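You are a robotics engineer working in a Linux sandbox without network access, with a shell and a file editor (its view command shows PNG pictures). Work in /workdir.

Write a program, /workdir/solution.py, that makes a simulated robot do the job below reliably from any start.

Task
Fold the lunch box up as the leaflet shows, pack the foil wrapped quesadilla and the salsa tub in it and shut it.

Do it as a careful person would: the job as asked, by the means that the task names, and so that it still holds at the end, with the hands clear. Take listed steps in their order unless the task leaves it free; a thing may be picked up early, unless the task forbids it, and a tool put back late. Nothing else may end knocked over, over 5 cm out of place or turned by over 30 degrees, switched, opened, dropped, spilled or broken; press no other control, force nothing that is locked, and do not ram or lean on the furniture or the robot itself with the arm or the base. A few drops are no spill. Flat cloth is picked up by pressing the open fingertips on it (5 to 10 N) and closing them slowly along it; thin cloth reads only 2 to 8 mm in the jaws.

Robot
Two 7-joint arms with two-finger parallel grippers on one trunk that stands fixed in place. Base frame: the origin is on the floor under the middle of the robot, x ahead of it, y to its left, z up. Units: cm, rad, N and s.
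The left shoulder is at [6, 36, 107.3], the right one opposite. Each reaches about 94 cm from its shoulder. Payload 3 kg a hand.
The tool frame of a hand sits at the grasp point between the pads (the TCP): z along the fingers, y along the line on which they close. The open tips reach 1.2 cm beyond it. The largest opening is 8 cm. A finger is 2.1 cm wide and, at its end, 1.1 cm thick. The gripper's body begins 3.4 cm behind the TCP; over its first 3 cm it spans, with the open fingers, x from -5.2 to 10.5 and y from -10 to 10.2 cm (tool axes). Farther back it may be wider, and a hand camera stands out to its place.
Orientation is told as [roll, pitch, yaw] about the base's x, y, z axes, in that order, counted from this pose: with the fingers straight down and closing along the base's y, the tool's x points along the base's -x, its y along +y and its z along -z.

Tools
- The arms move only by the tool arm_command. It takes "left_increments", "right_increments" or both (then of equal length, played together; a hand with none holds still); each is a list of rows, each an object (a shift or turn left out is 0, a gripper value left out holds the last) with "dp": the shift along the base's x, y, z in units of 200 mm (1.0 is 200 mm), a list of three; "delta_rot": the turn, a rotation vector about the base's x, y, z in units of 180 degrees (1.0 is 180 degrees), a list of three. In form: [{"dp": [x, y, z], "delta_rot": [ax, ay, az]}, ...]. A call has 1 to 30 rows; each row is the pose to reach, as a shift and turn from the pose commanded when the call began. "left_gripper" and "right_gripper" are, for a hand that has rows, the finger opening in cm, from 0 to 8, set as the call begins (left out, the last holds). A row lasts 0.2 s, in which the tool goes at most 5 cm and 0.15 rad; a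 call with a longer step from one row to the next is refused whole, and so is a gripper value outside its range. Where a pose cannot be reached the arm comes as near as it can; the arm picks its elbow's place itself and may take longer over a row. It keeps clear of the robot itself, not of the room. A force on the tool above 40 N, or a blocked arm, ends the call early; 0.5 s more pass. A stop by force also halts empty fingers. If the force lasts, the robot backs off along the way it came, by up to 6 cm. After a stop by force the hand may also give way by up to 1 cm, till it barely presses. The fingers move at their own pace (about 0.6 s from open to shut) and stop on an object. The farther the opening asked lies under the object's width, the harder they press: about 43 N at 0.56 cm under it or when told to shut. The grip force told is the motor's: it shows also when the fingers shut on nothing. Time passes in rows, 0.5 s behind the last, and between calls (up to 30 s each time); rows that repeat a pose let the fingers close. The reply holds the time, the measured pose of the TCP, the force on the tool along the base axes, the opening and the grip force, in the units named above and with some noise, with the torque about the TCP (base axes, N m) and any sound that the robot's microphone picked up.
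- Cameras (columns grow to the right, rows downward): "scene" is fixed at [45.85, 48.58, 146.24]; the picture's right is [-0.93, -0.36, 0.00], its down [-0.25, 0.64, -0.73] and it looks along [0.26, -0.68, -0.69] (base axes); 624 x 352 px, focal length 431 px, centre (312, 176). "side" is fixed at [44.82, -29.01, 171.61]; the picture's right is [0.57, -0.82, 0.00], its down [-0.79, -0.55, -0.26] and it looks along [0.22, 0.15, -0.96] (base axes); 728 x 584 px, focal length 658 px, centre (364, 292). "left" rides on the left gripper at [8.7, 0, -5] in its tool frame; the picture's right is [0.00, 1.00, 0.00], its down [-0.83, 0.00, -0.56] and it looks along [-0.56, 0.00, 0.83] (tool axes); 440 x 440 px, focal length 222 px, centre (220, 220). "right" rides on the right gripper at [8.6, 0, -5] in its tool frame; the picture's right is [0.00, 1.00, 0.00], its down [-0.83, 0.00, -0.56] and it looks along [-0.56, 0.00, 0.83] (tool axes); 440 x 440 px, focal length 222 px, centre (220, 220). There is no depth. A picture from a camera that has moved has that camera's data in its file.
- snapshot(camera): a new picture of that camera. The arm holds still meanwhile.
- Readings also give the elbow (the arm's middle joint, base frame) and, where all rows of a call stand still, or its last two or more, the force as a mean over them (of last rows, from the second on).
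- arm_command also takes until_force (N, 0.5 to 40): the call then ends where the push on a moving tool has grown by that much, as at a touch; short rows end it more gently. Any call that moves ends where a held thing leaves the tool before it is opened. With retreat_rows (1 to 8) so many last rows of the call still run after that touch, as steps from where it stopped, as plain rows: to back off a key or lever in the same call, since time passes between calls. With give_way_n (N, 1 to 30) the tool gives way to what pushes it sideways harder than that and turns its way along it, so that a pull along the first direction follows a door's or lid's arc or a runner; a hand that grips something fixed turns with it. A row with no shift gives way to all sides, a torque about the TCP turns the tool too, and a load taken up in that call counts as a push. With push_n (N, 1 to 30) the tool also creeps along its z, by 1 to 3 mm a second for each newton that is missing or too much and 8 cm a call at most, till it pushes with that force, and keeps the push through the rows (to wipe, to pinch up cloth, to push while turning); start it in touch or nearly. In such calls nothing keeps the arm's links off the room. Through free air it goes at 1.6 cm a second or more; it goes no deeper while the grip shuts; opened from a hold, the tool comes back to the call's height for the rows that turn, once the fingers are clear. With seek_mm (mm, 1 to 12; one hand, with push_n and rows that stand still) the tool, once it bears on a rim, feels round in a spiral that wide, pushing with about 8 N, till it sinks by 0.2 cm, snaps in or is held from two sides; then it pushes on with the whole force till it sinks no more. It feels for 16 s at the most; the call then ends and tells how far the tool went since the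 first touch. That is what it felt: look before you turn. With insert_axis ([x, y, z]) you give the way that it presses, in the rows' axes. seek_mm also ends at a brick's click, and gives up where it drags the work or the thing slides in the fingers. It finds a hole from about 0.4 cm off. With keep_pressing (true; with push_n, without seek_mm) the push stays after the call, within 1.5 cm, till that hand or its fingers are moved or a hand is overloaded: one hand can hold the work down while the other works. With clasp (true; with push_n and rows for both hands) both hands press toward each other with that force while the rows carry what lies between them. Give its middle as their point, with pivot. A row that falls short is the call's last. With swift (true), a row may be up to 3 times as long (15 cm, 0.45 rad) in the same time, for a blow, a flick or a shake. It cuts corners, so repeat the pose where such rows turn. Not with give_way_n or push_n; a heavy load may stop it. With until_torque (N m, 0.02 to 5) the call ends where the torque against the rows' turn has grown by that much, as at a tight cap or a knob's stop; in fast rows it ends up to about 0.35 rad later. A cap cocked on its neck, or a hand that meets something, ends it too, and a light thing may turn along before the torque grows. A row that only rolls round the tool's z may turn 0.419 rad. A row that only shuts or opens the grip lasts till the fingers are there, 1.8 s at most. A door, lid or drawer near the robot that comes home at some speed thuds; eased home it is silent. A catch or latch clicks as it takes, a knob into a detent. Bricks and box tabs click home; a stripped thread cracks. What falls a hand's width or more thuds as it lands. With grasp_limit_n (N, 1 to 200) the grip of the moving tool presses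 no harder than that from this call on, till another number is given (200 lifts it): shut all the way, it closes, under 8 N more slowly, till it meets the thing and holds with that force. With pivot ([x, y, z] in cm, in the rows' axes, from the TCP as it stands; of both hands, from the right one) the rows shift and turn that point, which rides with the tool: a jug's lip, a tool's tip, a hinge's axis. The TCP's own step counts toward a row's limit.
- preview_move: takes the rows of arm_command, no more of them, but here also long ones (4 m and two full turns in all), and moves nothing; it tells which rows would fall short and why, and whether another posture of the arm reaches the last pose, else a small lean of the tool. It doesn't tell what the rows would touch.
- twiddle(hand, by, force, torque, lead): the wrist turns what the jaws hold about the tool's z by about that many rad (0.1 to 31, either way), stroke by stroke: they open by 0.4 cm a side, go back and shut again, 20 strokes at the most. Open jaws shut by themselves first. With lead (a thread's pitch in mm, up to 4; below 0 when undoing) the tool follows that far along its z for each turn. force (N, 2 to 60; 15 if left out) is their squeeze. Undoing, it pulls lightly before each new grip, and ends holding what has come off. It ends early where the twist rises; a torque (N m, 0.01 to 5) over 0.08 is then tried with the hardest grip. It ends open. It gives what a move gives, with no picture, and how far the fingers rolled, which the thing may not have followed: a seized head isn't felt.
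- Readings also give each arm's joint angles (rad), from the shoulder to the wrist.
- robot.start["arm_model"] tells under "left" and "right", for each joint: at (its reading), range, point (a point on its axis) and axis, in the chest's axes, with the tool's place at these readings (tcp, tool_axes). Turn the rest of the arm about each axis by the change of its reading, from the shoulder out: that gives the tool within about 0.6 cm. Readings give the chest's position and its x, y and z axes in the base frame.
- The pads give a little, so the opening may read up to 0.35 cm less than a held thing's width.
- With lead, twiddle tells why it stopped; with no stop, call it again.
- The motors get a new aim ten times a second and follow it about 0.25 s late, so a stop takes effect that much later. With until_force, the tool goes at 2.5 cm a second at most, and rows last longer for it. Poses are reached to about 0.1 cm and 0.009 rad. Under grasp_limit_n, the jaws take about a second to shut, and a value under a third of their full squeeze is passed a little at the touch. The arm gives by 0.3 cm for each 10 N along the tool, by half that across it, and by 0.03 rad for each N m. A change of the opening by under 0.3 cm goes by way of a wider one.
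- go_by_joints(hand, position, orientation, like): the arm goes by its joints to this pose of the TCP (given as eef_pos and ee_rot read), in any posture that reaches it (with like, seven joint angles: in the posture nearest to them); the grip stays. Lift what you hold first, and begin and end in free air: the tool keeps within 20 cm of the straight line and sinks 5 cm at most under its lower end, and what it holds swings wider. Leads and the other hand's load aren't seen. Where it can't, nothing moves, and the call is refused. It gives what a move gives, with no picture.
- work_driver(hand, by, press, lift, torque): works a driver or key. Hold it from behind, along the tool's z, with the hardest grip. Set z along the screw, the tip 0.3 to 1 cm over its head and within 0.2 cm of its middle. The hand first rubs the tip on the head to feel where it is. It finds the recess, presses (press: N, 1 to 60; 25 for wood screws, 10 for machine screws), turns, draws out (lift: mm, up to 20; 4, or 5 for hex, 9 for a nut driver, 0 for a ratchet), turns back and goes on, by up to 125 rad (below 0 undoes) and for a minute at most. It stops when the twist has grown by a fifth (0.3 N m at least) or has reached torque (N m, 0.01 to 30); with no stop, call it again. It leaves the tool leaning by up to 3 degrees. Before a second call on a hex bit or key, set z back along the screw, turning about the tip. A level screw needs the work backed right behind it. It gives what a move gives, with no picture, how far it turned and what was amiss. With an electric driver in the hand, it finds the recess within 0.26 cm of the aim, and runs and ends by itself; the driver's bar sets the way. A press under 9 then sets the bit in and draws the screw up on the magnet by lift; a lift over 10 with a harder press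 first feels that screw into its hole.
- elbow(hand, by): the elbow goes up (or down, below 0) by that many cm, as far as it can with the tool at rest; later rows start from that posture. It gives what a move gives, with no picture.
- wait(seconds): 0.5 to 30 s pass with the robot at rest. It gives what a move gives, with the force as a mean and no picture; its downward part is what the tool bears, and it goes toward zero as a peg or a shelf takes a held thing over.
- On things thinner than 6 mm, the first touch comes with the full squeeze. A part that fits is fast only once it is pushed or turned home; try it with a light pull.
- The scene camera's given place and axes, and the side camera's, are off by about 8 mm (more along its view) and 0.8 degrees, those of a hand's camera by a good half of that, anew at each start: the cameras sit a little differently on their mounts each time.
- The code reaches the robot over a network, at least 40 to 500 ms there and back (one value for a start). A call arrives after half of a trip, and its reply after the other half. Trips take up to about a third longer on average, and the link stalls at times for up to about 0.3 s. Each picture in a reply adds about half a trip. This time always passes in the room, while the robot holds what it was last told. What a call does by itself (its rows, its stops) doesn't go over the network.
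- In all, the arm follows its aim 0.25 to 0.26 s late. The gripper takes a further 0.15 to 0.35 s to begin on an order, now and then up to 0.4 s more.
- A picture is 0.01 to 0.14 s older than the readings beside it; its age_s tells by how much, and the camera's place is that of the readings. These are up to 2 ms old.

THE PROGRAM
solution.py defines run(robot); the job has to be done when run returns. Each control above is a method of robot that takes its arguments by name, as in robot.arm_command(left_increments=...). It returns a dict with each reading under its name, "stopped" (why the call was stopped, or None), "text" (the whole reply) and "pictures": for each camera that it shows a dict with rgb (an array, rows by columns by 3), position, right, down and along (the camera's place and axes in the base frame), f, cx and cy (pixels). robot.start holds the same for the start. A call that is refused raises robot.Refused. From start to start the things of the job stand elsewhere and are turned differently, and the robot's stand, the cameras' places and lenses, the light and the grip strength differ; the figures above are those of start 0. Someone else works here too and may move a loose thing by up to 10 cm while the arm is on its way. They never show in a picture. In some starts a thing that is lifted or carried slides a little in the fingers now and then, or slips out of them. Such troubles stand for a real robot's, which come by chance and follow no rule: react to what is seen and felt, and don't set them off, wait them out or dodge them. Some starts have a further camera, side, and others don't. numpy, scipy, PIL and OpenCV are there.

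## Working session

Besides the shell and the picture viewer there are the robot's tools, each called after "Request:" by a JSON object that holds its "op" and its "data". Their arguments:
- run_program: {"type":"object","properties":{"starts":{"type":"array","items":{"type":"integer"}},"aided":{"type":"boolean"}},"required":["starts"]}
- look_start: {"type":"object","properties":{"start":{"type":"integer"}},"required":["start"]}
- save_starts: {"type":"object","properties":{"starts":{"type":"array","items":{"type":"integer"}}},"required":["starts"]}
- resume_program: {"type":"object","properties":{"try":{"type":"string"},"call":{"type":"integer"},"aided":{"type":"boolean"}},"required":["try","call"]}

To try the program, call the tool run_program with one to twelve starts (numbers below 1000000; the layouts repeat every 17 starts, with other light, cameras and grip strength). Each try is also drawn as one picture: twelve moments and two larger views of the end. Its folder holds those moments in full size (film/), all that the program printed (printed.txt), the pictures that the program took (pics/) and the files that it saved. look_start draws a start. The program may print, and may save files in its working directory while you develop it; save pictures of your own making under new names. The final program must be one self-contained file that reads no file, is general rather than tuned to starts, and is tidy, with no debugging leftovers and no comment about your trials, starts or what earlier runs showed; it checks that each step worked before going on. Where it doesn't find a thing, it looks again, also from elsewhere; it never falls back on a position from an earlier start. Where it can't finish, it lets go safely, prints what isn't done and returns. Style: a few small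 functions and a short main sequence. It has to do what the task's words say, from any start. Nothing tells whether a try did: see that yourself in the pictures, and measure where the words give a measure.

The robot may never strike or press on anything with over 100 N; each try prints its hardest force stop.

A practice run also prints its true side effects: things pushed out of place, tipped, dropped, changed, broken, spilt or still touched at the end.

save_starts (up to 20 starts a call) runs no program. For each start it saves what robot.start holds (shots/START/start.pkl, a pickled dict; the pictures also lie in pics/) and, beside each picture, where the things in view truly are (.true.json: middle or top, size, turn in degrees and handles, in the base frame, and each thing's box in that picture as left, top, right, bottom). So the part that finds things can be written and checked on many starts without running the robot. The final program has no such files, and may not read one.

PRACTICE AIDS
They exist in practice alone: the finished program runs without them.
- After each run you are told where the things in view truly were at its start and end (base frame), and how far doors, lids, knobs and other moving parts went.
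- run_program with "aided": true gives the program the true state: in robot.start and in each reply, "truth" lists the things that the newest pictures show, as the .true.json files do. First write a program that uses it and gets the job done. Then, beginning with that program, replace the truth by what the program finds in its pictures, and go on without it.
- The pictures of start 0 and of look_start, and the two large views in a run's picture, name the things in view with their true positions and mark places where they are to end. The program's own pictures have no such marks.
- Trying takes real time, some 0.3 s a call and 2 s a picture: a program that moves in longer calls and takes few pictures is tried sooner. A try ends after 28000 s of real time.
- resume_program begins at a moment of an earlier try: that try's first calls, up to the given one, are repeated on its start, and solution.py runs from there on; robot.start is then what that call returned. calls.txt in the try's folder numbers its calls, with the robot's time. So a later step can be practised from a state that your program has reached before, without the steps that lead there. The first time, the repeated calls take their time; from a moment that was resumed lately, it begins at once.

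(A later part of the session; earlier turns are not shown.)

```bash
cd /workdir; cat src/b_sight.py
```

```text
# ---------------------------------------------------------------- shapes

def mirrored(half):
    return half + [(-u, v) for u, v in half[::-1]]


def lunch_box():
    """Each panel's parent, a point and the direction of its crease, its outline in the flat blank and its faces."""
    panels = {
        'floor': (None, (0, 0), X, mirrored([(8.33, -5.27), (8.33, 5.27)])),
        'front': ('floor', (0, -5.27), -X, mirrored([(8, -10.25), (8, -5.27)])),
        'back': ('floor', (0, 5.27), X, mirrored([(8, 5.27), (8, 10.33)])),
        'lid': ('back', (0, 10.33), X, mirrored([(7.2, 10.33), (7.2, 20.5)])),
        'tuck': ('lid', (0, 20.5), X, mirrored([(6.7, 20.5), (6.7, 23.2), (6.1, 24.45), (4.8, 25)]))}
    ear = [(8, 5.55), (12.5, 5.55), (12.87, 5.95), (12.87, 8.55), (10.4, 10.05), (8, 10.2)]
    for side, k in (('left ', -1), ('right ', 1)):
        for name, parent, crease, outline in (
                ('side', 'floor', 8.33, [(8.33, -5.4), (13.43, -5.4), (13.43, 5.4), (8.33, 5.4)]),
                ('rim', side + 'side', 13.43, [(13.43, -5.05), (14.11, -5.05), (14.11, 5.05), (13.43, 5.05)]),
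                ('inner', side + 'rim', 14.11, [(14.11, -5.05), (19.15, -4.7), (19.15, 4.7), (14.11, 5.05)]),
                ('front ear', 'front', 8, [(u, -v) for u, v in ear]),
                ('back ear', 'back', 8, ear),
                ('wing', 'lid', 7.2, [(7.2, 10.55), (8.65, 10.95), (10.1, 12.65), (11.4, 15), (11.4, 18.55), (7.2, 19.9)])):
            panels[side + name] = (parent, (k * crease, 0), -k * Y, [(k * u, v) for u, v in outline])
    return {name: (*panel, (0, .3)) for name, panel in panels.items()}


def lying(outline, faces):
    return {'floor': (None, (0, 0), X, outline, faces)}


class Thing:
    """A thing of convex panels, where it is believed to be and how far each crease is folded."""

    def __init__(self, name, panels, frame=None):
        self.name, self.panels, self.frame = name, panels, frame
        self.folds, self.height = dict.fromkeys(panels, 0.), panels['floor'][-1][1]

    def corners(self, frame, folds):
        """For each panel, the corners of its two faces."""
        placed, result = {None: (frame.origin, frame.axes)}, []
        for name, (parent, crease, axis, outline, faces) in self.panels.items():
            (p, R), turn, pivot = placed[parent], rot(axis, folds[name]), np.array([*crease, .15])
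            p, R = placed[name] = p + R @ (pivot - turn @ pivot), R @ turn
            result.append(p + np.array([[(u, v, w) for u, v in outline] for w in faces]) @ R.T)
        return result


TUB = lying([(2.1 * cosd(a), 2.1 * sind(a)) for a in range(0, 360, 20)], (1.7, 2))
QUESADILLA = lying([(4.4 * cosd(a), 4.6 * sind(a) - 2.3) for a in range(0, 181, 20)], (1.3, 1.7))


# ---------------------------------------------------------------- sight

class Picture:
    """A hand camera's picture as warmth: 1 on the table's wood, 0 on white card or foil."""

    def __init__(self, data, camera, gap=0.):
        self.camera, self.gap, self.place, self.focal = camera, gap, np.array(data['position']), data['f']
        self.axes = np.array([data['right'], data['down'], data['along']])
        self.centre = np.array([data['cx'], data['cy']]) - .5
        red, _, blue = cv2.split(np.log(cv2.GaussianBlur(np.float32(data['rgb']), (0, 0), .7) + 6))
        self.colour = red - blue

    def pixels(self, points, error):
        """Projects points; error is the camera's shift and small turn on its mount."""
        seen = (points - self.place) @ self.axes.T
        seen = seen + error[:3] + np.cross(np.radians(error[3:]), seen)
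        return self.centre + self.focal * seen[..., :2] / np.maximum(seen[..., 2:], .1)

    def warmth(self, pixels, wood):
        """NaN outside the picture and where the hand's own fingers may be."""
        x, y = np.float32(np.moveaxis(pixels, -1, 0))
        colour = cv2.remap(self.colour, x, y, cv2.INTER_LINEAR)
        aside = abs(x - self.centre[0])
        lowest = self.centre[1] + self.focal * np.where(aside < .043 * self.gap * self.focal, .75, .3)
        inside = (aside < self.centre[0] - 1) & (y > 1) & (y < lowest)
        return np.where(inside, 1 + (colour - wood) / .4, np.nan)


def like_wood(warmth):
    return 1.5 - 2.5 * abs(warmth - 1)


class Sight:
    """Finds things by their outlines against the wood, and learns how the cameras sit on the hands."""

    CELL = .4

    def __init__(self):
        self.error = dict(left=np.zeros(6), right=np.zeros(6))
        self.wood, self.table = {}, 74.
        self.xs, self.ys = np.arange(10, 100, self.CELL), np.arange(-80, 45, self.CELL)

    def learn_wood(self, pictures):
        for camera in self.error:
            colours = np.array([p.colour[:len(p.colour) * 2 // 3] for p in pictures if p.camera == camera])
            counts, bins = np.histogram(colours, 50, (.2, .7))
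            peak = bins[np.convolve(counts, np.ones(9), 'same').argmax()]
            self.wood[camera] = np.median(colours[abs(colours - peak) < .1])

    def map(self, pictures, height, measure):
        """A measure of the warmth all over a level plane, averaged over the pictures with the nearest foremost."""
        grid = np.stack(np.broadcast_arrays(self.xs[:, None], self.ys, self.table + height), -1)
        warmth = np.array([p.warmth(p.pixels(grid, self.error[p.camera]), self.wood[p.camera]) for p in pictures])
        weights = np.isfinite(warmth) * [(np.linalg.norm(grid - p.place, axis=2) / 40) ** -6 for p in pictures]
        return np.float32(np.nansum(weights * measure(warmth).clip(0, 1), 0) / (weights.sum(0) + 1e-3))

    def table_sides(self, pictures):
        """The x of the table's front edge and the y of its right end."""
        bare = self.map(pictures, 0, like_wood)
        rise = np.r_[-np.ones(5), np.ones(5)]
        front = np.correlate(bare[:, abs(self.ys) < 35].mean(1), rise, 'same')[self.xs < 55].argmax()
        right = np.correlate(bare[front:front + 75].mean(0), rise, 'same')[self.ys < -35].argmax()
        return self.xs[front] - self.CELL / 2, self.ys[right] - self.CELL / 2

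    def search(self, thing, pictures, yaws, blocked=()):
        """The best match of the thing's footprint on the whole table, as score and frame."""
        pale = self.map(pictures, thing.height, lambda warmth: 1.5 - 2 * warmth)
        for outline in blocked:
            cv2.fillConvexPoly(pale, self.cells(outline), 0, shift=4)
        best, half = (-1, None), 70 if len(thing.panels) > 1 else 20
        for yaw in yaws:
            inside = np.zeros((2 * half + 1,) * 2, np.float32)
            for corners in thing.corners(Frame((0, 0, 0), yaw), thing.folds):
                if corners[..., 2].max() < 2.5:
                    cv2.fillConvexPoly(inside, self.cells(corners[0], -half * self.CELL), 1, shift=4)
            ring = cv2.dilate(inside, cv2.getStructuringElement(cv2.MORPH_ELLIPSE, (5, 5))) - inside
            score = cv2.filter2D(pale, -1, inside / inside.sum() - ring / ring.sum())
            i, j = np.unravel_index(score.argmax(), score.shape)
            if score[i, j] > best[0]:
                best = score[i, j], Frame((self.xs[i], self.ys[j], self.table), yaw)
        return best

    def fills_outline(self, thing, picture):
        """Tells whether the top of a lying thing shows pale all over where it is believed to be."""
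        top = thing.corners(thing.frame, thing.folds)[0][1]
        points = top.mean(0) + np.linspace(.4, .9, 6)[:, None, None] * (top - top.mean(0))
        warmth = picture.warmth(picture.pixels(points, self.error[picture.camera]), self.wood[picture.camera])
        return (warmth < .6).sum() > .85 * np.isfinite(warmth).sum()

    def cells(self, points, corner=None):
        return np.int32(16 * (points[:, :2] - (corner or (self.xs[0], self.ys[0])))[:, ::-1] / self.CELL)

    def edges(self, corners, picture, reach):
        """Pairs points on the expected outline with the nearest change from card to wood across it."""
        polygons = [picture.pixels(c, self.error[picture.camera]).clip(-3000, 3000) for c in corners]
        covered, samples, first = np.zeros(picture.colour.shape, np.uint8), [], 0
        for solid, polygon in zip(corners, polygons):
            cv2.fillConvexPoly(covered, cv2.convexHull(np.int32(16 * polygon.reshape(-1, 2))), 1, shift=4)
            count = solid.shape[1]
            for a, b in zip(range(count), np.roll(range(count), -1)):
                along = polygon[1, b] - polygon[1, a]
                normal = np.array([along[1], -along[0]]) / (np.linalg.norm(along) + 1e-9)
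                normal *= np.sign(normal @ (polygon[1, a] - polygon[1].mean(0)))
                face = first + count * int(normal @ (polygon[1, a] - polygon[0, a]) > 0)
                number = 1 + int(min(np.linalg.norm(solid[0, b] - solid[0, a]) / .6, np.linalg.norm(along) / 3))
                samples += [(face + a, face + b, (i + .5) / number, *normal) for i in range(number)]
            first += 2 * count
        samples = np.reshape(samples, (-1, 5))
        at, normals = picture.pixels(on_edges(corners, samples), self.error[picture.camera]), samples[:, 3:]
        offsets = np.arange(-reach - 2, reach + 2.1, .5)
        lines = np.float32(at[:, None] + normals[:, None] * offsets[:, None])
        profile = picture.warmth(lines, self.wood[picture.camera]).clip(-.4, 1.2)
        hidden = cv2.remap(covered, lines[..., 0], lines[..., 1], cv2.INTER_NEAREST)[:, abs(offsets - 3) < 1.1].any(1)
        visible = ~hidden & np.isfinite(profile[:, abs(offsets) < 3]).all(1)
        rise = np.nan_to_num(np.diff(profile))
        step = cv2.filter2D(rise, -1, np.array([[.3, .7, 1, 1, 1, 1, 1, .7, .3]]), borderType=cv2.BORDER_CONSTANT)
        middles = offsets[1:] - .25
        peak = (step - .15 * abs(middles) / reach).argmax(1)
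        weights = np.maximum(rise, 0) * (abs(middles - middles[peak, None]) < 2.1) + 1e-9
        found = visible & (step[np.arange(len(peak)), peak] > .28)
        targets = (at * normals).sum(1) + weights @ middles / weights.sum(1)
        return samples[found], targets[found], visible.sum()

    def fit(self, thing, pictures, creases=(), reaches=(16, 8, 4, 3), calibrate=False):
        """Moves the thing and these creases onto the pictured outline. Returns the share of it that matches."""
        frame, folds = thing.frame, thing.folds
        first = np.r_[frame.origin[:2], frame.yaw, [folds[c] for c in creases]]
        doubt = np.r_[3, 3, 10, [15] * len(creases)]
        if calibrate:
            first, doubt = np.r_[first, np.zeros(12)], np.r_[doubt, [.35] * 12]

        def place(x):
            if calibrate:
                self.error = dict(left=x[-12:-6], right=x[-6:])
            thing.frame, thing.folds = Frame((*x[:2], self.table), x[2]), {**folds, **dict(zip(creases, x[3:]))}
            return thing.corners(thing.frame, thing.folds)

        def misfit(x):
            corners = place(x)
            errors = [(p.pixels(on_edges(corners, samples), self.error[p.camera]) * samples[:, 3:]).sum(1) - targets
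                      for p, (samples, targets, _) in zip(pictures, pairs)]
            return np.concatenate(errors + [(x - first) / doubt])
        x = first
        for reach in reaches:
            corners = place(x)
            pairs = [self.edges(corners, p, reach) for p in pictures]
            x = least_squares(misfit, x, loss='cauchy', f_scale=reach / 4, x_scale=doubt, max_nfev=8).x
            x = x.clip(first - 4 * doubt, first + 4 * doubt)
        slack = np.repeat([1 + .15 * p.focal / np.linalg.norm(p.place - frame.origin) for p in pictures],
                          [len(samples) for samples, _, _ in pairs])
        return (abs(misfit(x)[:-len(x)]) < slack).sum() / (6 + sum(visible for _, _, visible in pairs))

    def best_fit(self, thing, pictures, creases, guesses):
        """Fits the thing from each guess at its frame and folds, till one matches well. The first wins a near tie."""
        results = []
        for thing.frame, thing.folds in guesses:
            results.append((self.fit(thing, pictures, creases) + .03 * (not results), thing.frame, thing.folds))
            if results[-1][0] > .87:
                break
        match, thing.frame, thing.folds = max(results, key=lambda result: result[0])
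        return match

    def find_again(self, thing, pictures, creases):
        """Tries other angles for these creases, then other places up to 10 cm away. Tells whether it found the thing."""
        frame, folds = thing.frame, thing.folds
        shifts = sorted(product(range(-8, 9, 4), range(-8, 9, 4), [0]), key=np.linalg.norm)
        places = [Frame(frame.origin + shift, frame.yaw + turn) for turn in (0, -20, 20) for shift in shifts]
        for tried in (places[:1], places):
            self.best_fit(thing, pictures[-2:], (), [(place, folds) for place in tried])
            for crease in creases:
                guesses = [(thing.frame, {**thing.folds, crease: a}) for a in (thing.folds[crease], 10, 35, 60, 85)]
                match = self.best_fit(thing, pictures, [crease], guesses)
            if match > .6:
                return True
        thing.frame, thing.folds = frame, folds
        return False


def on_edges(corners, samples):
    """The points that samples name by two corners and a fraction of the way between them."""
    points = np.vstack([c.reshape(-1, 3) for c in corners])
    start, end = points[samples[:, :2].T.astype(int)]
    return start + samples[:, 2:3] * (end - start)
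```

```bash
cd /workdir; cat src/c_job.py; cat src/probe.py; cat mkd.sh mk2.sh ov.sh st.sh res.sh
```

```text
# ---------------------------------------------------------------- keeping track of things

class Job(Rig):
    """The robot with what it knows of the table, the box and the food, and what each hand holds."""

    def __init__(self, robot):
        super().__init__(robot)
        self.sight, self.box = Sight(), Thing('lunch box', lunch_box())
        self.quesadilla, self.tub = self.food = Thing('quesadilla', QUESADILLA), Thing('salsa tub', TUB)
        self.pictures, self.packed = [], []
        self.holder = self.grip = self.carried = self.edge = self.right_end = None

    def at(self, x, y):
        """The frame of a box that stands there, square to the robot."""
        return Frame((x, y, self.sight.table), -90)

    def frame(self, arm):
        return self.box.frame.of(arm)

    def snap(self, *arms, gap=0.):
        pictures = []
        for arm in arms:
            self.call('snapshot', camera=arm.name)
            pictures.append(Picture(self.reply['pictures'][arm.name], arm.name, gap))
        return pictures

    def survey(self):
        """Pictures the table all round from above."""
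        def pose(arm, camera):
            return self.at(50, -10).of(arm).pose((19, 0, 28), hand(camera))
        for arm in self.arms:
            arm.fly(pose(arm, 270), grip=8)
        self.pictures = []
        for camera in (200, 270, 450, 360):
            self.play({arm: [pose(arm, 360), pose(arm, camera)] if camera == 450 else [pose(arm, camera)]
                       for arm in self.arms})
            self.pictures += self.snap(*self.arms)

    def find_box(self, pictures, creases=(), spread=40, **options):
        box = self.box
        yaws = np.arange(-spread, spread, 4) + (box.frame.yaw if box.frame else 0)
        box.frame = self.sight.search(box, pictures, yaws)[1]
        check(self.sight.fit(box, pictures, creases, **options) > .5, 'the box is not in sight')

    def find_food(self, food, pictures):
        """Searches all of the table that the right arm serves, except where the box is."""
        blocked = [c[0] for c in self.box.corners(self.box.frame, self.box.folds) if c[..., 2].min() < self.sight.table + 1]
        blocked.append(np.array([(0, 10), (120, 10), (120, 60), (0, 60)]))
        yaws, before = range(0, 360, 10) if food is self.quesadilla else [0], food.frame
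        for _ in range(3):
            score, food.frame = self.sight.search(food, pictures, yaws, blocked)
            if score > .55 and self.sight.fit(food, pictures, reaches=(8, 5, 4)) > .55:
                return
            blocked.append(food.corners(food.frame, food.folds)[0][0])
        food.frame = before
        raise Failed(f'the {food.name} is not in sight')

    def park(self, arm):
        arm.fly(self.at(52, -10).of(arm).pose((23, 0, 23), hand(0)))

    def view(self, arm, u=15., rise=True):
        x, y, _ = self.box.frame.origin
        arm.fly(self.at(np.clip(x + 2, 44, 56), y).of(arm).pose((u, 0, 23), hand(0)), elbow_out=1 - arm.side, rise=rise)

    def look(self, arm, expected=None, fly=True):
        """Measures where the box is, and the creases for which an angle is expected."""
        if fly:
            self.view(arm)
        self.box.folds.update(expected or {})
        check(self.sight.fit(self.box, self.snap(arm), list(expected or ())) > .5, 'the box is not as expected')
        return self.frame(arm)


# ---------------------------------------------------------------- DEV PROBE
import pickle, sys
np.set_printoptions(precision=2, suppress=True, linewidth=200)
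LOG = open('log.txt', 'w'); TRUTH = {}; FRESH = set(); COUNT = [0]; LAST = {}
def say(*a): print(*a, file=LOG, flush=True)
def note(r):
    t = r.get('truth')
    if t:
        if isinstance(t, dict): t = t.get('things', t)
        TRUTH.update({x['name']: x for x in t}); FRESH.clear(); FRESH.update(x['name'] for x in t)
def abbr(n): return ''.join(w[0] for w in n[10:].split()).upper() if n != 'lunch box lid' else 'LID'
def truebox(): t = TRUTH['lunch box']; return Frame([*t['centre'][:2], 74.], t['yaw'])
def angles():
    if 'lunch box' not in TRUTH: return ''
    b = TRUTH['lunch box']
    return ' '.join(f"{abbr(n)}={t['now']:.0f}{'' if n in FRESH else '?'}" for n, t in sorted(TRUTH.items()) if 'now' in t and abs(t['now']) > 1.5) + f" @{b['centre'][0]},{b['centre'][1]},{b['yaw']:.0f}" + (f" tilt{b['tilt']}" if b['tilt'] else '')
def caller():
    f = sys._getframe(2)
    while f.f_back and (f.f_code.co_qualname.startswith(('Rig.', 'Arm.', '_', 'Job.snap', 'Job.look', 'Job.view', 'Job.park', 'Job.find', 'grip_card', 'lift_off', 'stand_on', 'carry_food')) or f.f_code.co_name[0] == '<'): f = f.f_back
    return f'{f.f_code.co_name}:{f.f_lineno-f.f_code.co_firstlineno}'
_call0 = Rig.call
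def _call(self, control, **a):
    if not COUNT[0]: note(self.robot.start)
    where = caller()
    try: stopped = _call0(self, control, **a)
    except Failed as e: say('   REFUSED', where, str(e)[:300]); raise
    COUNT[0] += 1; r = self.reply; note(r); o = f'[{COUNT[0]}] {where}'; f = lambda v, n=2: ' '.join(f'{x:.{n}f}' for x in v)
    for arm in self.arms:
        p, F = arm.pose[0], arm.force
        if arm.name in LAST and np.linalg.norm(p-LAST[arm.name][0]) < .05 and np.linalg.norm(F) < 2.5 and abs(arm.gap-LAST[arm.name][1]) < .2: continue
        LAST[arm.name] = p, arm.gap
        if 'lunch box' in TRUTH: B = truebox().of(arm); p, F = B.local(p), F @ B.axes
        o += f' {arm.name[0]}[{f(p, 1)}] F[{f(F, 1)}] g{arm.gap:.2f}'
        q = arm.reading('joint angles')
        if abs(q[4]) > 2.4 or q[5] < -.45: o += f' q[{f(q, 1)}]'
    extra = [l for l in r['text'].split('\n') if ':' not in l[:22] and not l.startswith(('left_', 'right_', 'stops so far')) and 'joints allow' not in l and l]
    say(o, '|', angles(), *re.findall('heard.*', r['text']))
    if stopped: say('   STOP', stopped[:130], '|', ' '.join(extra)[len(stopped):][:300], *[f(arm.reading('joint angles'), 1) for arm in self.arms if 'blocked' in stopped])
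    elif extra and control == 'arm_command': say('   NOTE', ' '.join(extra)[:300])
    if control == 'snapshot':
        keep = {k: v for k, v in r.items() if k not in ('text', 'truth', 'pictures')}
        pickle.dump(dict(where=where, picture=r['pictures'][a['camera']], camera=a['camera'], reply=keep, truth=dict(TRUTH), fresh=set(FRESH)), open(f'look{COUNT[0]:03d}.pkl', 'wb'))
    return stopped
Rig.call = _call

OVERRIDE = False; RETRY = True
NAMES={'front':'front wall','back':'back wall','lid':'lid','tuck':'tuck flap',**{f'{s} {a}':f'{s} {b}' for s in('left','right') for a,b in (('side','outer wall'),('rim','wall top'),('inner','inner wall'),('front ear','front ear'),('back ear','back ear'),('wing','lid wing'))}}
def truefold(c): return TRUTH.get('lunch box '+NAMES[c], {}).get('now', 0.)
_fit0 = Sight.fit
def _fit(self, thing, pictures, creases=(), **k):
    if sys._getframe(1).f_code.co_name == 'best_fit': return _fit0(self, thing, pictures, creases, **k)
    prior = dict(frame=(*thing.frame.origin, thing.frame.yaw), folds=dict(thing.folds), creases=list(creases), error=dict(self.error), wood=dict(self.wood), table=self.table, thing=thing.name, options=k)
    pickle.dump(prior, open(f'fit{COUNT[0]:03d}_{thing.name[:4]}.pkl', 'wb'))
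    q = _fit0(self, thing, pictures, creases, **k); n = {'quesadilla': 'foil wrapped quesadilla'}.get(thing.name, thing.name); t = TRUTH.get(n)
    o = f'   FIT {caller()} {thing.name} q={q:.2f}'
    if t:
        B = Frame([*t['centre'][:2], 74.], t['yaw']); o += f" err {B.local(thing.frame.origin)} {wrap(thing.frame.yaw-B.yaw):.1f}{'' if n in FRESH else '?'} prior {B.local(np.array(prior['frame'][:3]))[:2]}"
        o += ''.join(f' {c} {thing.folds[c]:.0f}/{truefold(c):.0f}' for c in creases)
        if OVERRIDE and n == 'lunch box' and len(pictures) == 1:
            thing.frame = Frame([*t['centre'][:2], self.table], t['yaw']); thing.folds.update({c: truefold(c) for c in creases}); q = .9
    else: o += f' at {thing.frame.origin} {wrap(thing.frame.yaw):.0f} ' + ''.join(f' {c} {thing.folds[c]:.0f}' for c in creases)
    say(o); return q
Sight.fit = _fit
_again0 = Sight.find_again
def _again(self, thing, pictures, creases):
    pickle.dump(dict(frame=(*thing.frame.origin, thing.frame.yaw), folds=dict(thing.folds), creases=list(creases), error=dict(self.error), wood=dict(self.wood), table=self.table, thing=thing.name, options={}), open(f'fit{COUNT[0]:03d}_lunc.pkl', 'wb'))
    ok = _again0(self, thing, pictures, creases); B = truebox()
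    say('   FIT recover lunch box', ok, B.local(thing.frame.origin), round(wrap(thing.frame.yaw-B.yaw)), *[f'{c} {thing.folds[c]:.0f}/{truefold(c):.0f}' for c in creases]); return ok
Sight.find_again = _again
_Failed0 = Failed.__init__
def _Failed(self, *a): _Failed0(self, *a); say('   FAILED', caller(), str(a[0])[:200])
Failed.__init__ = _Failed
_attempt0 = attempt
STATE = None; STEP = [-1]; LAST_STEP = 99
def fr(f): return None if f is None else (*map(float, f.origin), float(f.yaw))
def state_of(job):
    S = job.sight
    return dict(step=STEP[0], call=COUNT[0], error={k: v.tolist() for k, v in S.error.items()}, wood={k: float(v) for k, v in S.wood.items()}, table=float(S.table),
                box=fr(job.box.frame), folds={k: float(v) for k, v in job.box.folds.items()}, food=[fr(f.frame) for f in job.food], edge=job.edge and float(job.edge), right_end=job.right_end and float(job.right_end),
                holder=job.holder and job.holder.name, grip=next((n for n in ('CARRYING', 'LEANING', 'UPRIGHT', 'LOCKED') if globals()[n] is job.grip), None), packed=len(job.packed),
                aims={a.name: (a.aim[0].tolist(), a.aim[1].tolist()) for a in job.arms}, readings={k: np.asarray(v).tolist() for k, v in job.reply.items() if k.startswith(('left_', 'right_'))})
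def restore(job, s):
    S = job.sight; S.error = {k: np.array(v) for k, v in s['error'].items()}; S.wood, S.table = s['wood'], s['table']; F = lambda f: Frame(f[:3], f[3])
    job.box.frame = F(s['box']); job.box.folds.update(s['folds']); job.edge, job.right_end = s['edge'], s['right_end']
    for f, x in zip(job.food, s['food']): f.frame = F(x)
    job.holder = s['holder'] and getattr(job, s['holder']); job.grip = s['grip'] and globals()[s['grip']]; job.packed = list(job.food[:s['packed']]); COUNT[0] = s['call']
    for a in job.arms: a.aim = tuple(map(np.array, s['aims'][a.name]))
    note(job.robot.start)
_Rig0 = Rig.__init__
def _Rig(self, robot):
    if STATE:
        robot.start = {**STATE['readings'], 'time_s': 0, 'arm_model': STATE['arm_model'], 'chest position': [0, 0, 107.3], **robot.start}
    _Rig0(self, robot)
Rig.__init__ = _Rig
def attempt(job, step, *a):
    STEP[0] += 1
    if STATE and STEP[0] < STATE['step'] or STEP[0] > LAST_STEP: return
    if STATE and STEP[0] == STATE['step']: restore(job, STATE)
    open(f'state{STEP[0]:02d}.txt', 'w').write(repr({**state_of(job), 'arm_model': job.robot.start['arm_model']}))
    say('==', STEP[0], step.__name__, 't', job.reply['time_s'])
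    if RETRY: return _attempt0(job, step, *a)
    try: step(job, *a)
    except Failed as e: return e
#!/bin/bash
cd /workdir; ./mk2.sh src/a_core.py src/b_sight.py src/c_job.py src/d_steps.py src/probe.py "$@"
#!/bin/bash
cd /workdir; cat "$@" > solution.py; python3 -m py_compile solution.py
#!/bin/bash
# ov.sh RUNNO: overview of all starts of a run
for d in /workdir/runs/$1_start*; do echo "#### $(basename $d): $(tail -1 $d/printed.txt | cut -c1-110)"
awk '/^==/{s=$2" "$3} /^\[/{n=$1; last=$0} /FAILED|STOP|REFUSED|FIT recover lunch/{ if ($0 !~ /force on the tool changed/ && $0 !~ /FAILED.*stopped in row/) print "   ", s, n, substr($0,4,120)} END{sub(/.*\| /,"",last); gsub(/\?/,"",last); print "    END", n, last}' $d/log.txt | cut -c1-190 | head -${2:-9}; done
#!/bin/bash
# st.sh RUN STEP [grep pattern]: that step's log, compact
sed -n "/^== $2 /,/^== $(($2+1)) /p" /workdir/runs/$1/log.txt | grep -E "${3:-.}" | sed -E "${4:-}" | sed -E 's/\?//g; s/the commanded pose.*//' | cut -c1-230
#!/bin/bash
# res.sh RUN STEP [LAST_STEP] [extra files]: build a dev solution that starts at that step of that run
cd /workdir; (echo "STATE = $(cat runs/$1/state$(printf %02d $2).txt)"; echo "LAST_STEP = ${3:-99}") > /tmp/state.py; ./mkd.sh /tmp/state.py "${@:4}"; grep -o "'call': [0-9]*" /tmp/state.py
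```

```bash
cd /workdir; cat src/d_steps.py | head -420
```

```text
# ---------------------------------------------------------------- fingers on the card

def face(crease, flat, up, a, r):
    """The point r from the crease on the outside of a panel that is folded by a, and the outside's normal."""
    normal = sind(a) * flat - cosd(a) * up
    return crease + r * (cosd(a) * flat + sind(a) * up) + .15 * normal, normal


def bearing(frame, contact, turn, gap=0., toward=None, overlap=0.):
    """The pose in which a fingertip bears on a panel: the one that lies toward a direction, or else both, shut."""
    point, normal = contact
    sides = (-1, 1) if toward is None else (np.sign(turn[:, 1] @ toward),)
    finger = np.array([(x, k * (gap / 2 + back * (1.1 + .41 * d)), 1.2 - d)
                       for k in sides for x in (-1, 1) for back in (0, 1) for d in (0, 1.6)])
    tip = np.array([0, np.mean(sides) * (gap / 2 + (1.1 + .41 * overlap if overlap else .55)), 1.2 - overlap])
    return frame.pose(point + normal * ((tip - finger) @ turn.T @ normal).max(), turn, tip)


def standing(frame, u, v, w, turn):
    """The pose with the fingertips over (u, v) and their lowest corner at w."""
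    return frame.pose((u, v, w + .9 * abs(turn[2, 0])), turn)


def on_front(frame, u, lean, fold, depth=2.2, tipped=0.):
    """The pose that grips the front wall at this fold, with the floor tipped up about its back crease."""
    foot, a = np.array([u, 5.27 - 10.54 * cosd(tipped), .15 + 10.54 * sind(tipped)]), fold + tipped
    return frame.pose(foot + (4.93 - depth) * np.array([0, -cosd(a), sind(a)]), rot(X, 90 - a) @ hand(0, lean))


def grip_card(arm):
    arm.stay(grip=0)
    check(.12 < arm.gap < .6, 'the card is not in the fingers')


def stand_on(arm, frame, u, v, turn, newtons):
    arm.reach(standing(frame, u, v, .8, turn))
    arm.press(newtons)


def lift_off(arm, height=0.):
    arm.shift(1.6 * Z, step=.5)
    if height:
        arm.shift(height * Z)


# ---------------------------------------------------------------- making room

def feel_table(job):
    arm = job.left
    x, y, _ = max(job.box.frame.point(PRESS_POINTS.reshape(-1, 3)), key=lambda point: -abs(point[1] + 3))
    arm.fly(job.at(x, y).of(arm).pose((0, 0, 2), hand(0)), 10 * Z, 0, elbow_out=3)
    arm.stay(10, push_n=5)
    check(arm.force[2] > 2.5, 'the table was not felt')
    job.sight.table = arm.pose[0][2] - 1.5
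    lift_off(arm)
    job.park(arm)


def get_bearings(job):
    """Finds the blank, then learns from it the table's height and how the cameras sit."""
    job.survey()
    job.sight.learn_wood(job.pictures)
    job.find_box(job.pictures, spread=180, calibrate=True)
    feel_table(job)
    job.find_box(job.pictures, spread=8, calibrate=True)
    job.edge, job.right_end = job.sight.table_sides(job.pictures)
    for food in job.food:
        job.find_food(food, job.pictures)


def grasp_turn(job, food):
    """The turn of the hand that closes across the food and keeps best clear of the wall beside the table."""
    outline = np.array([(10.5, 0), (-5.2, 0), (2.2, 10.2), (2.2, -10.2), (-2.2, 10.2), (-2.2, -10.2)])

    def cost(camera):
        beyond = job.right_end + 1 - food.frame.origin[1] - (outline @ hand(camera)[1, :2]).min()
        skew = abs(wrap(2 * (camera - food.frame.yaw))) / 2 if food is job.quesadilla else 0
        return max(beyond, 0) + skew / 15 + max(skew - 30, 0) + abs(camera - 180) / 200
    return hand(min(range(96, 395), key=cost))


def pick(job, food):
    """Takes the food by its upper part, so that the hand need not go deep into the box."""
    arm, off_middle = job.right, .7 if food is job.quesadilla else 0

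    def pose(height):
        turn = grasp_turn(job, food)
        return food.frame.point((0, 0, height)) + off_middle * turn[:, 0], turn

    def still_there():
        return job.sight.fills_outline(food, *job.snap(arm, gap=arm.gap))
    for _ in range(5):
        before = food.frame.origin
        arm.fly(pose(11), 3 * Z, 7.4)
        job.find_food(food, job.snap(arm))
        if np.linalg.norm(food.frame.origin - before) > 2.5:
            continue
        arm.reach(pose(4), step=3)
        if arm.feel(pose(food.height + .25)) and still_there():
            arm.stay(3, grip=0, grasp_limit_n=15)
            if 3.5 < arm.gap < 5.2:
                job.carried = food
                return arm.shift(3 * Z, step=2)
            arm.stay(grip=7.4)
    raise Failed(f'the {food.name} is not in the fingers')


def carry_food(job, *path):
    for pose in path:
        job.right.move(pose, step=3)
        check(job.right.gap > 3, f'the {job.carried.name} slipped out')


def put(job, pose):
    """Lowers the food until it stands, and lets go."""
    arm = job.right
    arm.feel(pose)
    check(arm.gap > 3 and arm.pose[0][2] < pose[0][2] + 1.3, f'the {job.carried.name} was not set down')
    arm.stay(grip=arm.gap + .6, grasp_limit_n=200)
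    job.carried = None
    arm.shift(4 * Z, step=1.5)


def lay_down(job):
    """Puts the carried food on a free place by the table's right end."""
    sight, food = job.sight, job.carried
    free = np.uint8(sight.map(job.pictures, 0, like_wood) > .4)
    for thing in job.food:
        outline = sight.cells(thing.corners(thing.frame, thing.folds)[0][0])
        cv2.fillConvexPoly(free, outline, int(thing is food), shift=4)
        cv2.polylines(free, [outline], True, int(thing is food), 7, shift=4)
    y = max(job.right_end + 12, -43)
    room = cv2.distanceTransform(free, cv2.DIST_L2, 3)[:, np.searchsorted(sight.ys, y)] * sight.CELL
    x = sight.xs[(10 * np.minimum(room, 6) - abs(sight.xs - 50)).argmax()]
    food.frame = Frame((x, y, sight.table), 0)
    low = food.frame.point((0, 0, food.height + .2))
    carry_food(job, (np.r_[x, y, job.right.aim[0][2]], hand(180)), (low + 2 * Z, hand(180)))
    put(job, (low, hand(180)))
    job.right.shift(6 * Z)


def set_aside(job, food):
    """Moves food that lies within the sweep of the flaps out of it."""
    if food.corners(food.frame, food.folds)[0][..., 1].max() > -36.5:
        pick(job, food)
        lay_down(job)
        job.find_food(food, job.snap(job.right))


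PRESS_POINTS = np.array([[(-12.5, 3, 0), (12.5, 3, 0)], [(0, -7.5, 0), (0, 17.5, 0)],
                         [(-12, -3, 0), (5, 16, 0)], [(12, -3, 0), (-5, 16, 0)]])


def drag(job, goal):
    """Two fingertips pull the blank along. It slips under them, so they go a quarter farther than it should."""
    start, middle = job.box.frame, np.array([0, 4, 0])
    turn = np.clip(1.25 * wrap(goal.yaw - start.yaw), -50, 50)
    shift = 1.25 * (goal.point(middle) - start.point(middle))

    def frame_at(f):
        yaw = start.yaw + f * turn
        return Frame(start.point(middle) + f * shift - rot(Z, yaw) @ middle, yaw)

    def azimuth(pair):
        return np.degrees(np.arctan2(*(pair[0] - pair[1])[1::-1]))

    def awkward(pair):
        nearest = min(frame_at(f).point(pair)[:, 0].min() for f in (0, 1))
        return abs(wrap(start.yaw + azimuth(pair) + turn / 2 - 82)) + 20 * max(0, job.edge + 3 - nearest)
    pair = min([*PRESS_POINTS, *PRESS_POINTS[:, ::-1]], key=awkward)

    def pose(arm, f, w):
        frame, point = frame_at(f), pair[job.arms.index(arm)]
        lean = np.clip(56 - frame.point(point)[0], 0, 18)
        upright = frame.axes @ hand(azimuth(pair) + 90 + 90 * arm.side)
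        return Frame(frame.point(point), 0).pose((0, 0, w + sind(lean)), rot(Y, lean) @ upright)
    for arm in job.arms:
        arm.fly(pose(arm, 0, 8), grip=0, elbow_out=3 - 4 * arm.side)
    job.play({arm: [pose(arm, 0, .7)] for arm in job.arms}, step=2)
    job.play({arm: [arm.aim] * 5 for arm in job.arms}, push_n=5)
    job.box.frame = frame_at(.5)
    with suppress(Failed):
        job.play({arm: [pose(arm, f, arm.aim[0][2] - pose(arm, 0, 0)[0][2]) for f in np.linspace(0, 1, 8)[1:]]
                  for arm in job.arms}, step=.7, push_n=5)
        job.box.frame = frame_at(.8)
    job.play({arm: [(arm.aim[0] + (0, -arm.side * out, up), arm.aim[1]) for out, up in ((0, .3), (0, .6), (0, 2), (0, 8), (5, 22))]
              for arm in job.arms})


def bring_to_edge(job):
    """Turns the blank in the open, then lays it with its front wall over the table's edge."""
    for _ in range(12):
        for arm in job.arms:
            job.view(arm)
        job.find_box(job.snap(*job.arms), ('front', 'back') if job.box.folds['front'] else ())
        goal, (u, v, _) = job.at(job.edge + 7.2, -9), job.at(job.edge + 7.2, -9).local(job.box.frame.origin)
        turn = abs(wrap(goal.yaw - job.box.frame.yaw))
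        if turn < 4 and abs(u) < 1.5 and abs(v) < .8:
            return
        drag(job, goal if turn < 25 else job.at(max(job.edge + 13, 40), -11))
    raise Failed('the blank does not follow the fingers')


# ---------------------------------------------------------------- front and back walls

def lift_front(job):
    """The right hand holds the blank down while a pad of the left lifts the overhanging wall, then grips it."""
    left, right = job.arms
    frame, turn = job.frame(left), rot(X, 17) @ hand(0, -8)

    def pad(a, overlap, bite, gap=7.):
        r = 4.93 - bite
        edge = face(np.array([6.1, -5.27, .15]), -Y, Z, a, r)[0]
        return frame.pose(edge + overlap * rot(X, 17) @ -Z, turn, (0, -np.sign(turn[1, 1]) * gap / 2, 1.2))
    left.fly(pad(0, -3.5, -2.5), 6 * Z, 7, elbow_out=7)
    right.fly(standing(job.frame(right), 6, 5.8, 4, hand(0, -6)), 4 * Z, 8, elbow_out=7)
    right.reach(standing(job.frame(right), 6, 5.8, .8, hand(0, -6)))
    left.reach(*[pad(0, 1.2, bite) for bite in (-1.5, -.6, .4)], step=.5)
    right.press(26)
    job.box.frame = Frame(frame.point((0, .5, 0)), frame.yaw)
    frame = job.frame(left)
    lifting = (0, 1.2, 0), (12, 1.2, .2), (25, 1.2, .15), (40, 1.63, .1), (60, 2.2, .1)
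    left.move(*[pad(a, *keyed(a, lifting)) for a in (3, 7, 12, 18, 25, 32, 39, 46, 53, 60, 67)], step=1)
    for gap in (4.5, 2, 0):
        left.move(pad(69, 2.2, 0, max(gap, .3)), grip=gap)
    check(.12 < left.gap < .6, 'the front wall is not in the fingers')


def raise_front(job):
    """Creases the back wall by tipping the floor up, and folds the front wall far over so that it stays up."""
    left, right = job.arms
    bring_to_edge(job)
    lift_front(job)
    frame, turn = job.frame(right), hand(270, 30)

    def wall(fold, tipped=0):
        return on_front(frame.of(left), 6.1, -8, fold, tipped=tipped)
    lift_off(right)
    right.move(standing(frame, 11.4, 12, 3, hand(0)), standing(frame, 11.4, 12, 3, turn), standing(frame, 11.4, 7.8, 1.5, turn))
    stand_on(right, frame, 11.4, 7.8, turn, 14)
    left.move(*[wall(69 - a, a) for a in (*range(0, 69, 4), *range(60, 19, -5))], step=1.5)
    lift_off(right)
    right.move(standing(frame, 11.4, 10, 8, turn), standing(frame, 11.4, 20, 14, turn))
    left.move(*[wall(a, 4) for a in (65, 80, 90, 100, 108, 115, 108, 100)], step=1.5)
    nearer = np.clip(frame.origin[0] - 45.7, 0, 2) * -X
    left.move(*[(wall(a, 4)[0] + f * nearer, wall(a, 4)[1]) for a, f in ((90, .4), (80, .8), (68, 1))], step=1)
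    job.box.frame = Frame(frame.origin + nearer, frame.yaw)
    left.let_go()
    job.look(right, dict(front=60, back=19))
    check(job.box.folds['front'] > 45 and job.box.folds['back'] > 9, 'the walls did not take their creases')


def raise_back(job):
    """The left hand pins a side flap while the right sweeps the lid, and with it the back wall, far over."""
    left, right = job.arms
    frame, turn, start = job.frame(right), hand(270, 20), job.box.folds['back']
    crease = np.array([3.5, 5.27, .15])

    def by_edge(a, overlap, behind=0):
        return frame.pose(face(crease + behind * Y, Y, Z, a, 19.7)[0], turn, (1, 0, 1.2 - overlap))

    def by_face(a, r=None):
        return frame.pose(face(crease, Y, Z, a, r or np.interp(a, (75, 110, 140), (17.7, 16, 12)))[0], turn, (1, 0, 1.2))
    left.fly(standing(frame.of(left), 17, 0, 4, hand(0, -8)), 7 * Z, 6, elbow_out=5)
    stand_on(left, frame.of(left), 17, 0, hand(0, -8), 20)
    overlap = np.clip(19.7 * sind(start) - 1.5, 1.5, 4)
    right.fly(frame.offset(by_edge(start, 0), (8, 0, 12)), grip=0)
    right.fly(by_edge(start, -3, 1.5), 5 * Z)
    right.move(by_edge(start, overlap, 1.5))
    right.move(*[by_edge(a, np.interp(a, (start, 70), (overlap, 2))) for a in np.linspace(start, 70, 12)],
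               *[by_face(a) for a in range(75, 141, 5)], step=2.5)
    right.move(by_face(146), step=.5)
    right.move(*[by_face(a) for a in range(140, 64, -5)], by_face(65, 23), step=3)
    lift_off(left, 9)
    job.look(right, dict(front=60, back=70, lid=0))
    check(job.box.folds['back'] > 55, 'the back wall does not stay up')


# ---------------------------------------------------------------- ears and side walls

# Grips on the front wall: the place along it, the hand's lean, the wall's fold, the depth and the elbow's place.
CARRYING, LEANING, UPRIGHT = (5.2, -4, 80, 2.2, 7), (5.2, -29, 82, 2.2, None), (3.6, -2, 80, 2.2, 8)
LOCKED = (4.2, -33, 88, 1.8, -2)


def release(job):
    if job.holder:
        job.holder.let_go(7)
        job.box.folds['front'] = 88 if job.grip is LOCKED else 62
        job.holder = job.grip = None


def swing_front(job, fold):
    """Turns the holder about the front crease till the wall stands at this fold."""
    frame, (p, R) = job.box.frame, job.holder.aim
    crease, turn = frame.point((0, -5.27, .15)), frame.axes @ rot(X, job.box.folds['front'] - fold) @ frame.axes.T
    job.holder.move((crease + turn @ (p - crease), turn @ R), turn=.06)
    job.box.folds['front'] = fold


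def take_hold(job, arm, grip):
    (u, lean, fold, depth, *posture), frame = grip, job.frame(arm)
    first, via, gap = (fold, frame.axes @ (5, -5, 4), 3) if grip is LOCKED else (76, 3 * Z, 6)
    arm.fly(on_front(frame, u, lean, first, -1), via, gap, *posture)
    arm.reach(on_front(frame, u, lean, first, depth), step=2)
    if gap > 3:
        arm.stay(grip=3)
    grip_card(arm)
    arm.shift(max(arm.force[2] - 2, 0) / 33 * Z)
    job.holder, job.grip, job.box.folds['front'] = arm, grip, first
    swing_front(job, fold)


def carry_box(job, goal):
    start, (p, R) = job.box.frame, job.holder.aim
    end = goal.point(start.local(p)), goal.axes @ start.axes.T @ R
    job.holder.move((p + .4 * Z, R), goal.offset(end, .4 * Z), step=2.5, turn=.08)
    job.holder.move(end, step=.2)
    job.box.frame = goal


def hold_box(job, arm, grip, place):
    """Has the arm hold the box by its front wall at this place. Returns the box's frame for the other arm."""
    goal = job.at(*place)

    def off():
        return np.linalg.norm(job.box.frame.origin - goal.origin) + abs(wrap(job.box.frame.yaw - goal.yaw)) / 3
    for _ in range(4):
        if (job.holder, job.grip) != (arm, grip) or arm.gap < .12:
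            release(job)
            job.park(arm.other)
            job.look(arm, {crease: job.box.folds[crease] for crease in ('front', 'back')})
            take_hold(job, arm, grip if grip is LOCKED or off() < 4 else CARRYING)
        if off() > 2.5:
            carry_box(job, goal)
        if job.grip is grip:
            frame = job.look(arm.other, dict(back=job.box.folds['back']))
            if off() < 2.5:
                return frame
    raise Failed('the box does not stay at its place')


# For each angle of an ear: the hand's camera, lean and roll, and the finger's place along and up the ear.
BACK_EAR_PAD = ((-18, 5, -30, 0, 4.2, 2.8), (0, 0, -30, 0, 4.1, 2.8), (30, -15, -30, 8, 3.8, 2.7),
                (60, -65, -30, 15, 3.6, 2.7), (90, -75, -28, 20, 3.6, 2.8))
BACK_EAR = (40, -80, -31, 12, 3.6, 2.8), (80, -88, -31, 14, 3.5, 2.8), (120, -95, -26, 20, 3.3, 3), (168, -98, -23, 23, 3.1, 3)
FRONT_EAR = (0, -20, -22, 0, 3.3, 2.2),
FRONT_EAR_LOCKED = (0, -30, -22, 10, 3.3, 2.6), (70, -60, -22, 20, 3.3, 2.8)


def on_ear(job, arm, wall, a, table, gap=0.):
    camera, lean, roll, r, up = keyed(a, table)
    k, fold = (1 if wall == 'back' else -1), job.box.folds[wall]
    if table is BACK_EAR:
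        lean += .35 * (88 - fold) * np.clip(a / 60 - 1, 0, 1)
    contact = face(np.array([8, k * (5.27 + up * cosd(fold)), .15 + up * sind(fold)]), X, rot(X, k * fold) @ Z, a, r)
    return bearing(job.frame(arm), contact, hand(camera, lean, roll), gap, contact[1] if gap else None)


def start_back_ear(job, arm):
    """A pad reaches in behind the ear, under the lid's wing, and turns it out to where shut fingers can get at it."""
    frame = job.frame(arm)
    path = [on_ear(job, arm, 'back', a, BACK_EAR_PAD, 7) for a in (-18, *range(-10, 101, 10), *range(90, 49, -10))]
    arm.fly(frame.offset(path[0], (5, 0, 3)), 5 * Z, 7, elbow_out=4 - 6 * arm.side)
    arm.move(frame.offset(path[0], (2.5, 0, .5)), path[0], step=3)
    arm.move(*path[1:], frame.offset(path[-1], (2, 0, 5.5)), step=1.5)
    job.box.folds[arm.name + ' back ear'] = 50


def fold_ear(job, arm, wall, table, start, top, **posture):
    """Folds an ear over to top; it springs back to about half of that."""
    frame = job.frame(arm)
    path = [on_ear(job, arm, wall, a, table) for a in np.linspace(start, top, 16)]
    first = frame.offset(path[0], (0, -1.2 * (start == 0), 0))
    arm.fly(frame.offset(first, (3, 0, 6)), grip=0, **posture)
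    arm.move(frame.offset(first, (1, 0, 4)), first, step=3)
    arm.move(*path, *path[-3:], step=1.2)
    back = [on_ear(job, arm, wall, a, table) for a in np.linspace(top, .42 * top, 8)]
    arm.move(*back, frame.offset(back[-1], (1, 0, 5)), step=2.5)
    job.box.folds[f'{arm.name} {wall} ear'] = .51 * top


def on_flap(a, r, v):
    return face(np.array([8.33, v, .15]), X, Z, a, r)


def crease_flap(job, arm, folds, top):
    """The holder lifts the box so that a finger gets under the side flap's end, which is then folded up to top."""
    frame, holder, turn, usual = job.frame(arm), job.holder, hand(0, -28), job.box.folds['front']
    swing_front(job, folds[0])
    p, R = holder.aim

    def lifted(f):
        return p + 4.3 * f * Z, frame.axes @ rot(-Y, 6 * f) @ frame.axes.T @ R

    def under(point, overlap):
        return frame.pose(point, turn, (-1, 0, 1.2 - overlap))

    def by_edge(a, overlap, out=0):
        return under((8.33 + 10.75 * cosd(a) + out, -3, .15 + 10.75 * sind(a)), overlap)
    holder.move(lifted(1), step=1)
    arm.fly(under((21, -3, 6.3), -2), 3 * Z, 0, elbow_out=4 - 6 * arm.side)
    arm.move(under((21, -3, 6.3), 3.5), under((19.7, -3, 6.3), 3.5), step=2)
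    fractions = np.linspace(0, 1, 8)
    job.play({arm: [under((19.5 - 2.9 * f ** 1.5, -3, 6.3 + .8 * f), 3.3) for f in fractions],
              holder: [lifted(1 - f) for f in fractions]}, step=.7)
    arm.move(*[by_edge(a, np.interp(a, (40, 70), (3.3, 2))) for a in range(45, 71, 5)], step=1.5)
    swing_front(job, folds[1])
    over = [bearing(frame, on_flap(a, 9, -3), turn) for a in np.linspace(72, top, 6)]
    arm.move(*over, *over[::-1], by_edge(60, 2), by_edge(50, 2), by_edge(42, 2, 1.5), by_edge(42, -5, 1.5), step=1.5)
    swing_front(job, usual)
    job.look(arm, {arm.name + ' side': 45, 'back': job.box.folds['back']})
    check(job.box.folds[arm.name + ' side'] > 30, 'the side flap does not stay up')


def roll_in(job, arm):
    """One finger stands the side flap up and rolls it over the ears, then the other closes on it from outside."""
    frame = job.frame(arm)
```

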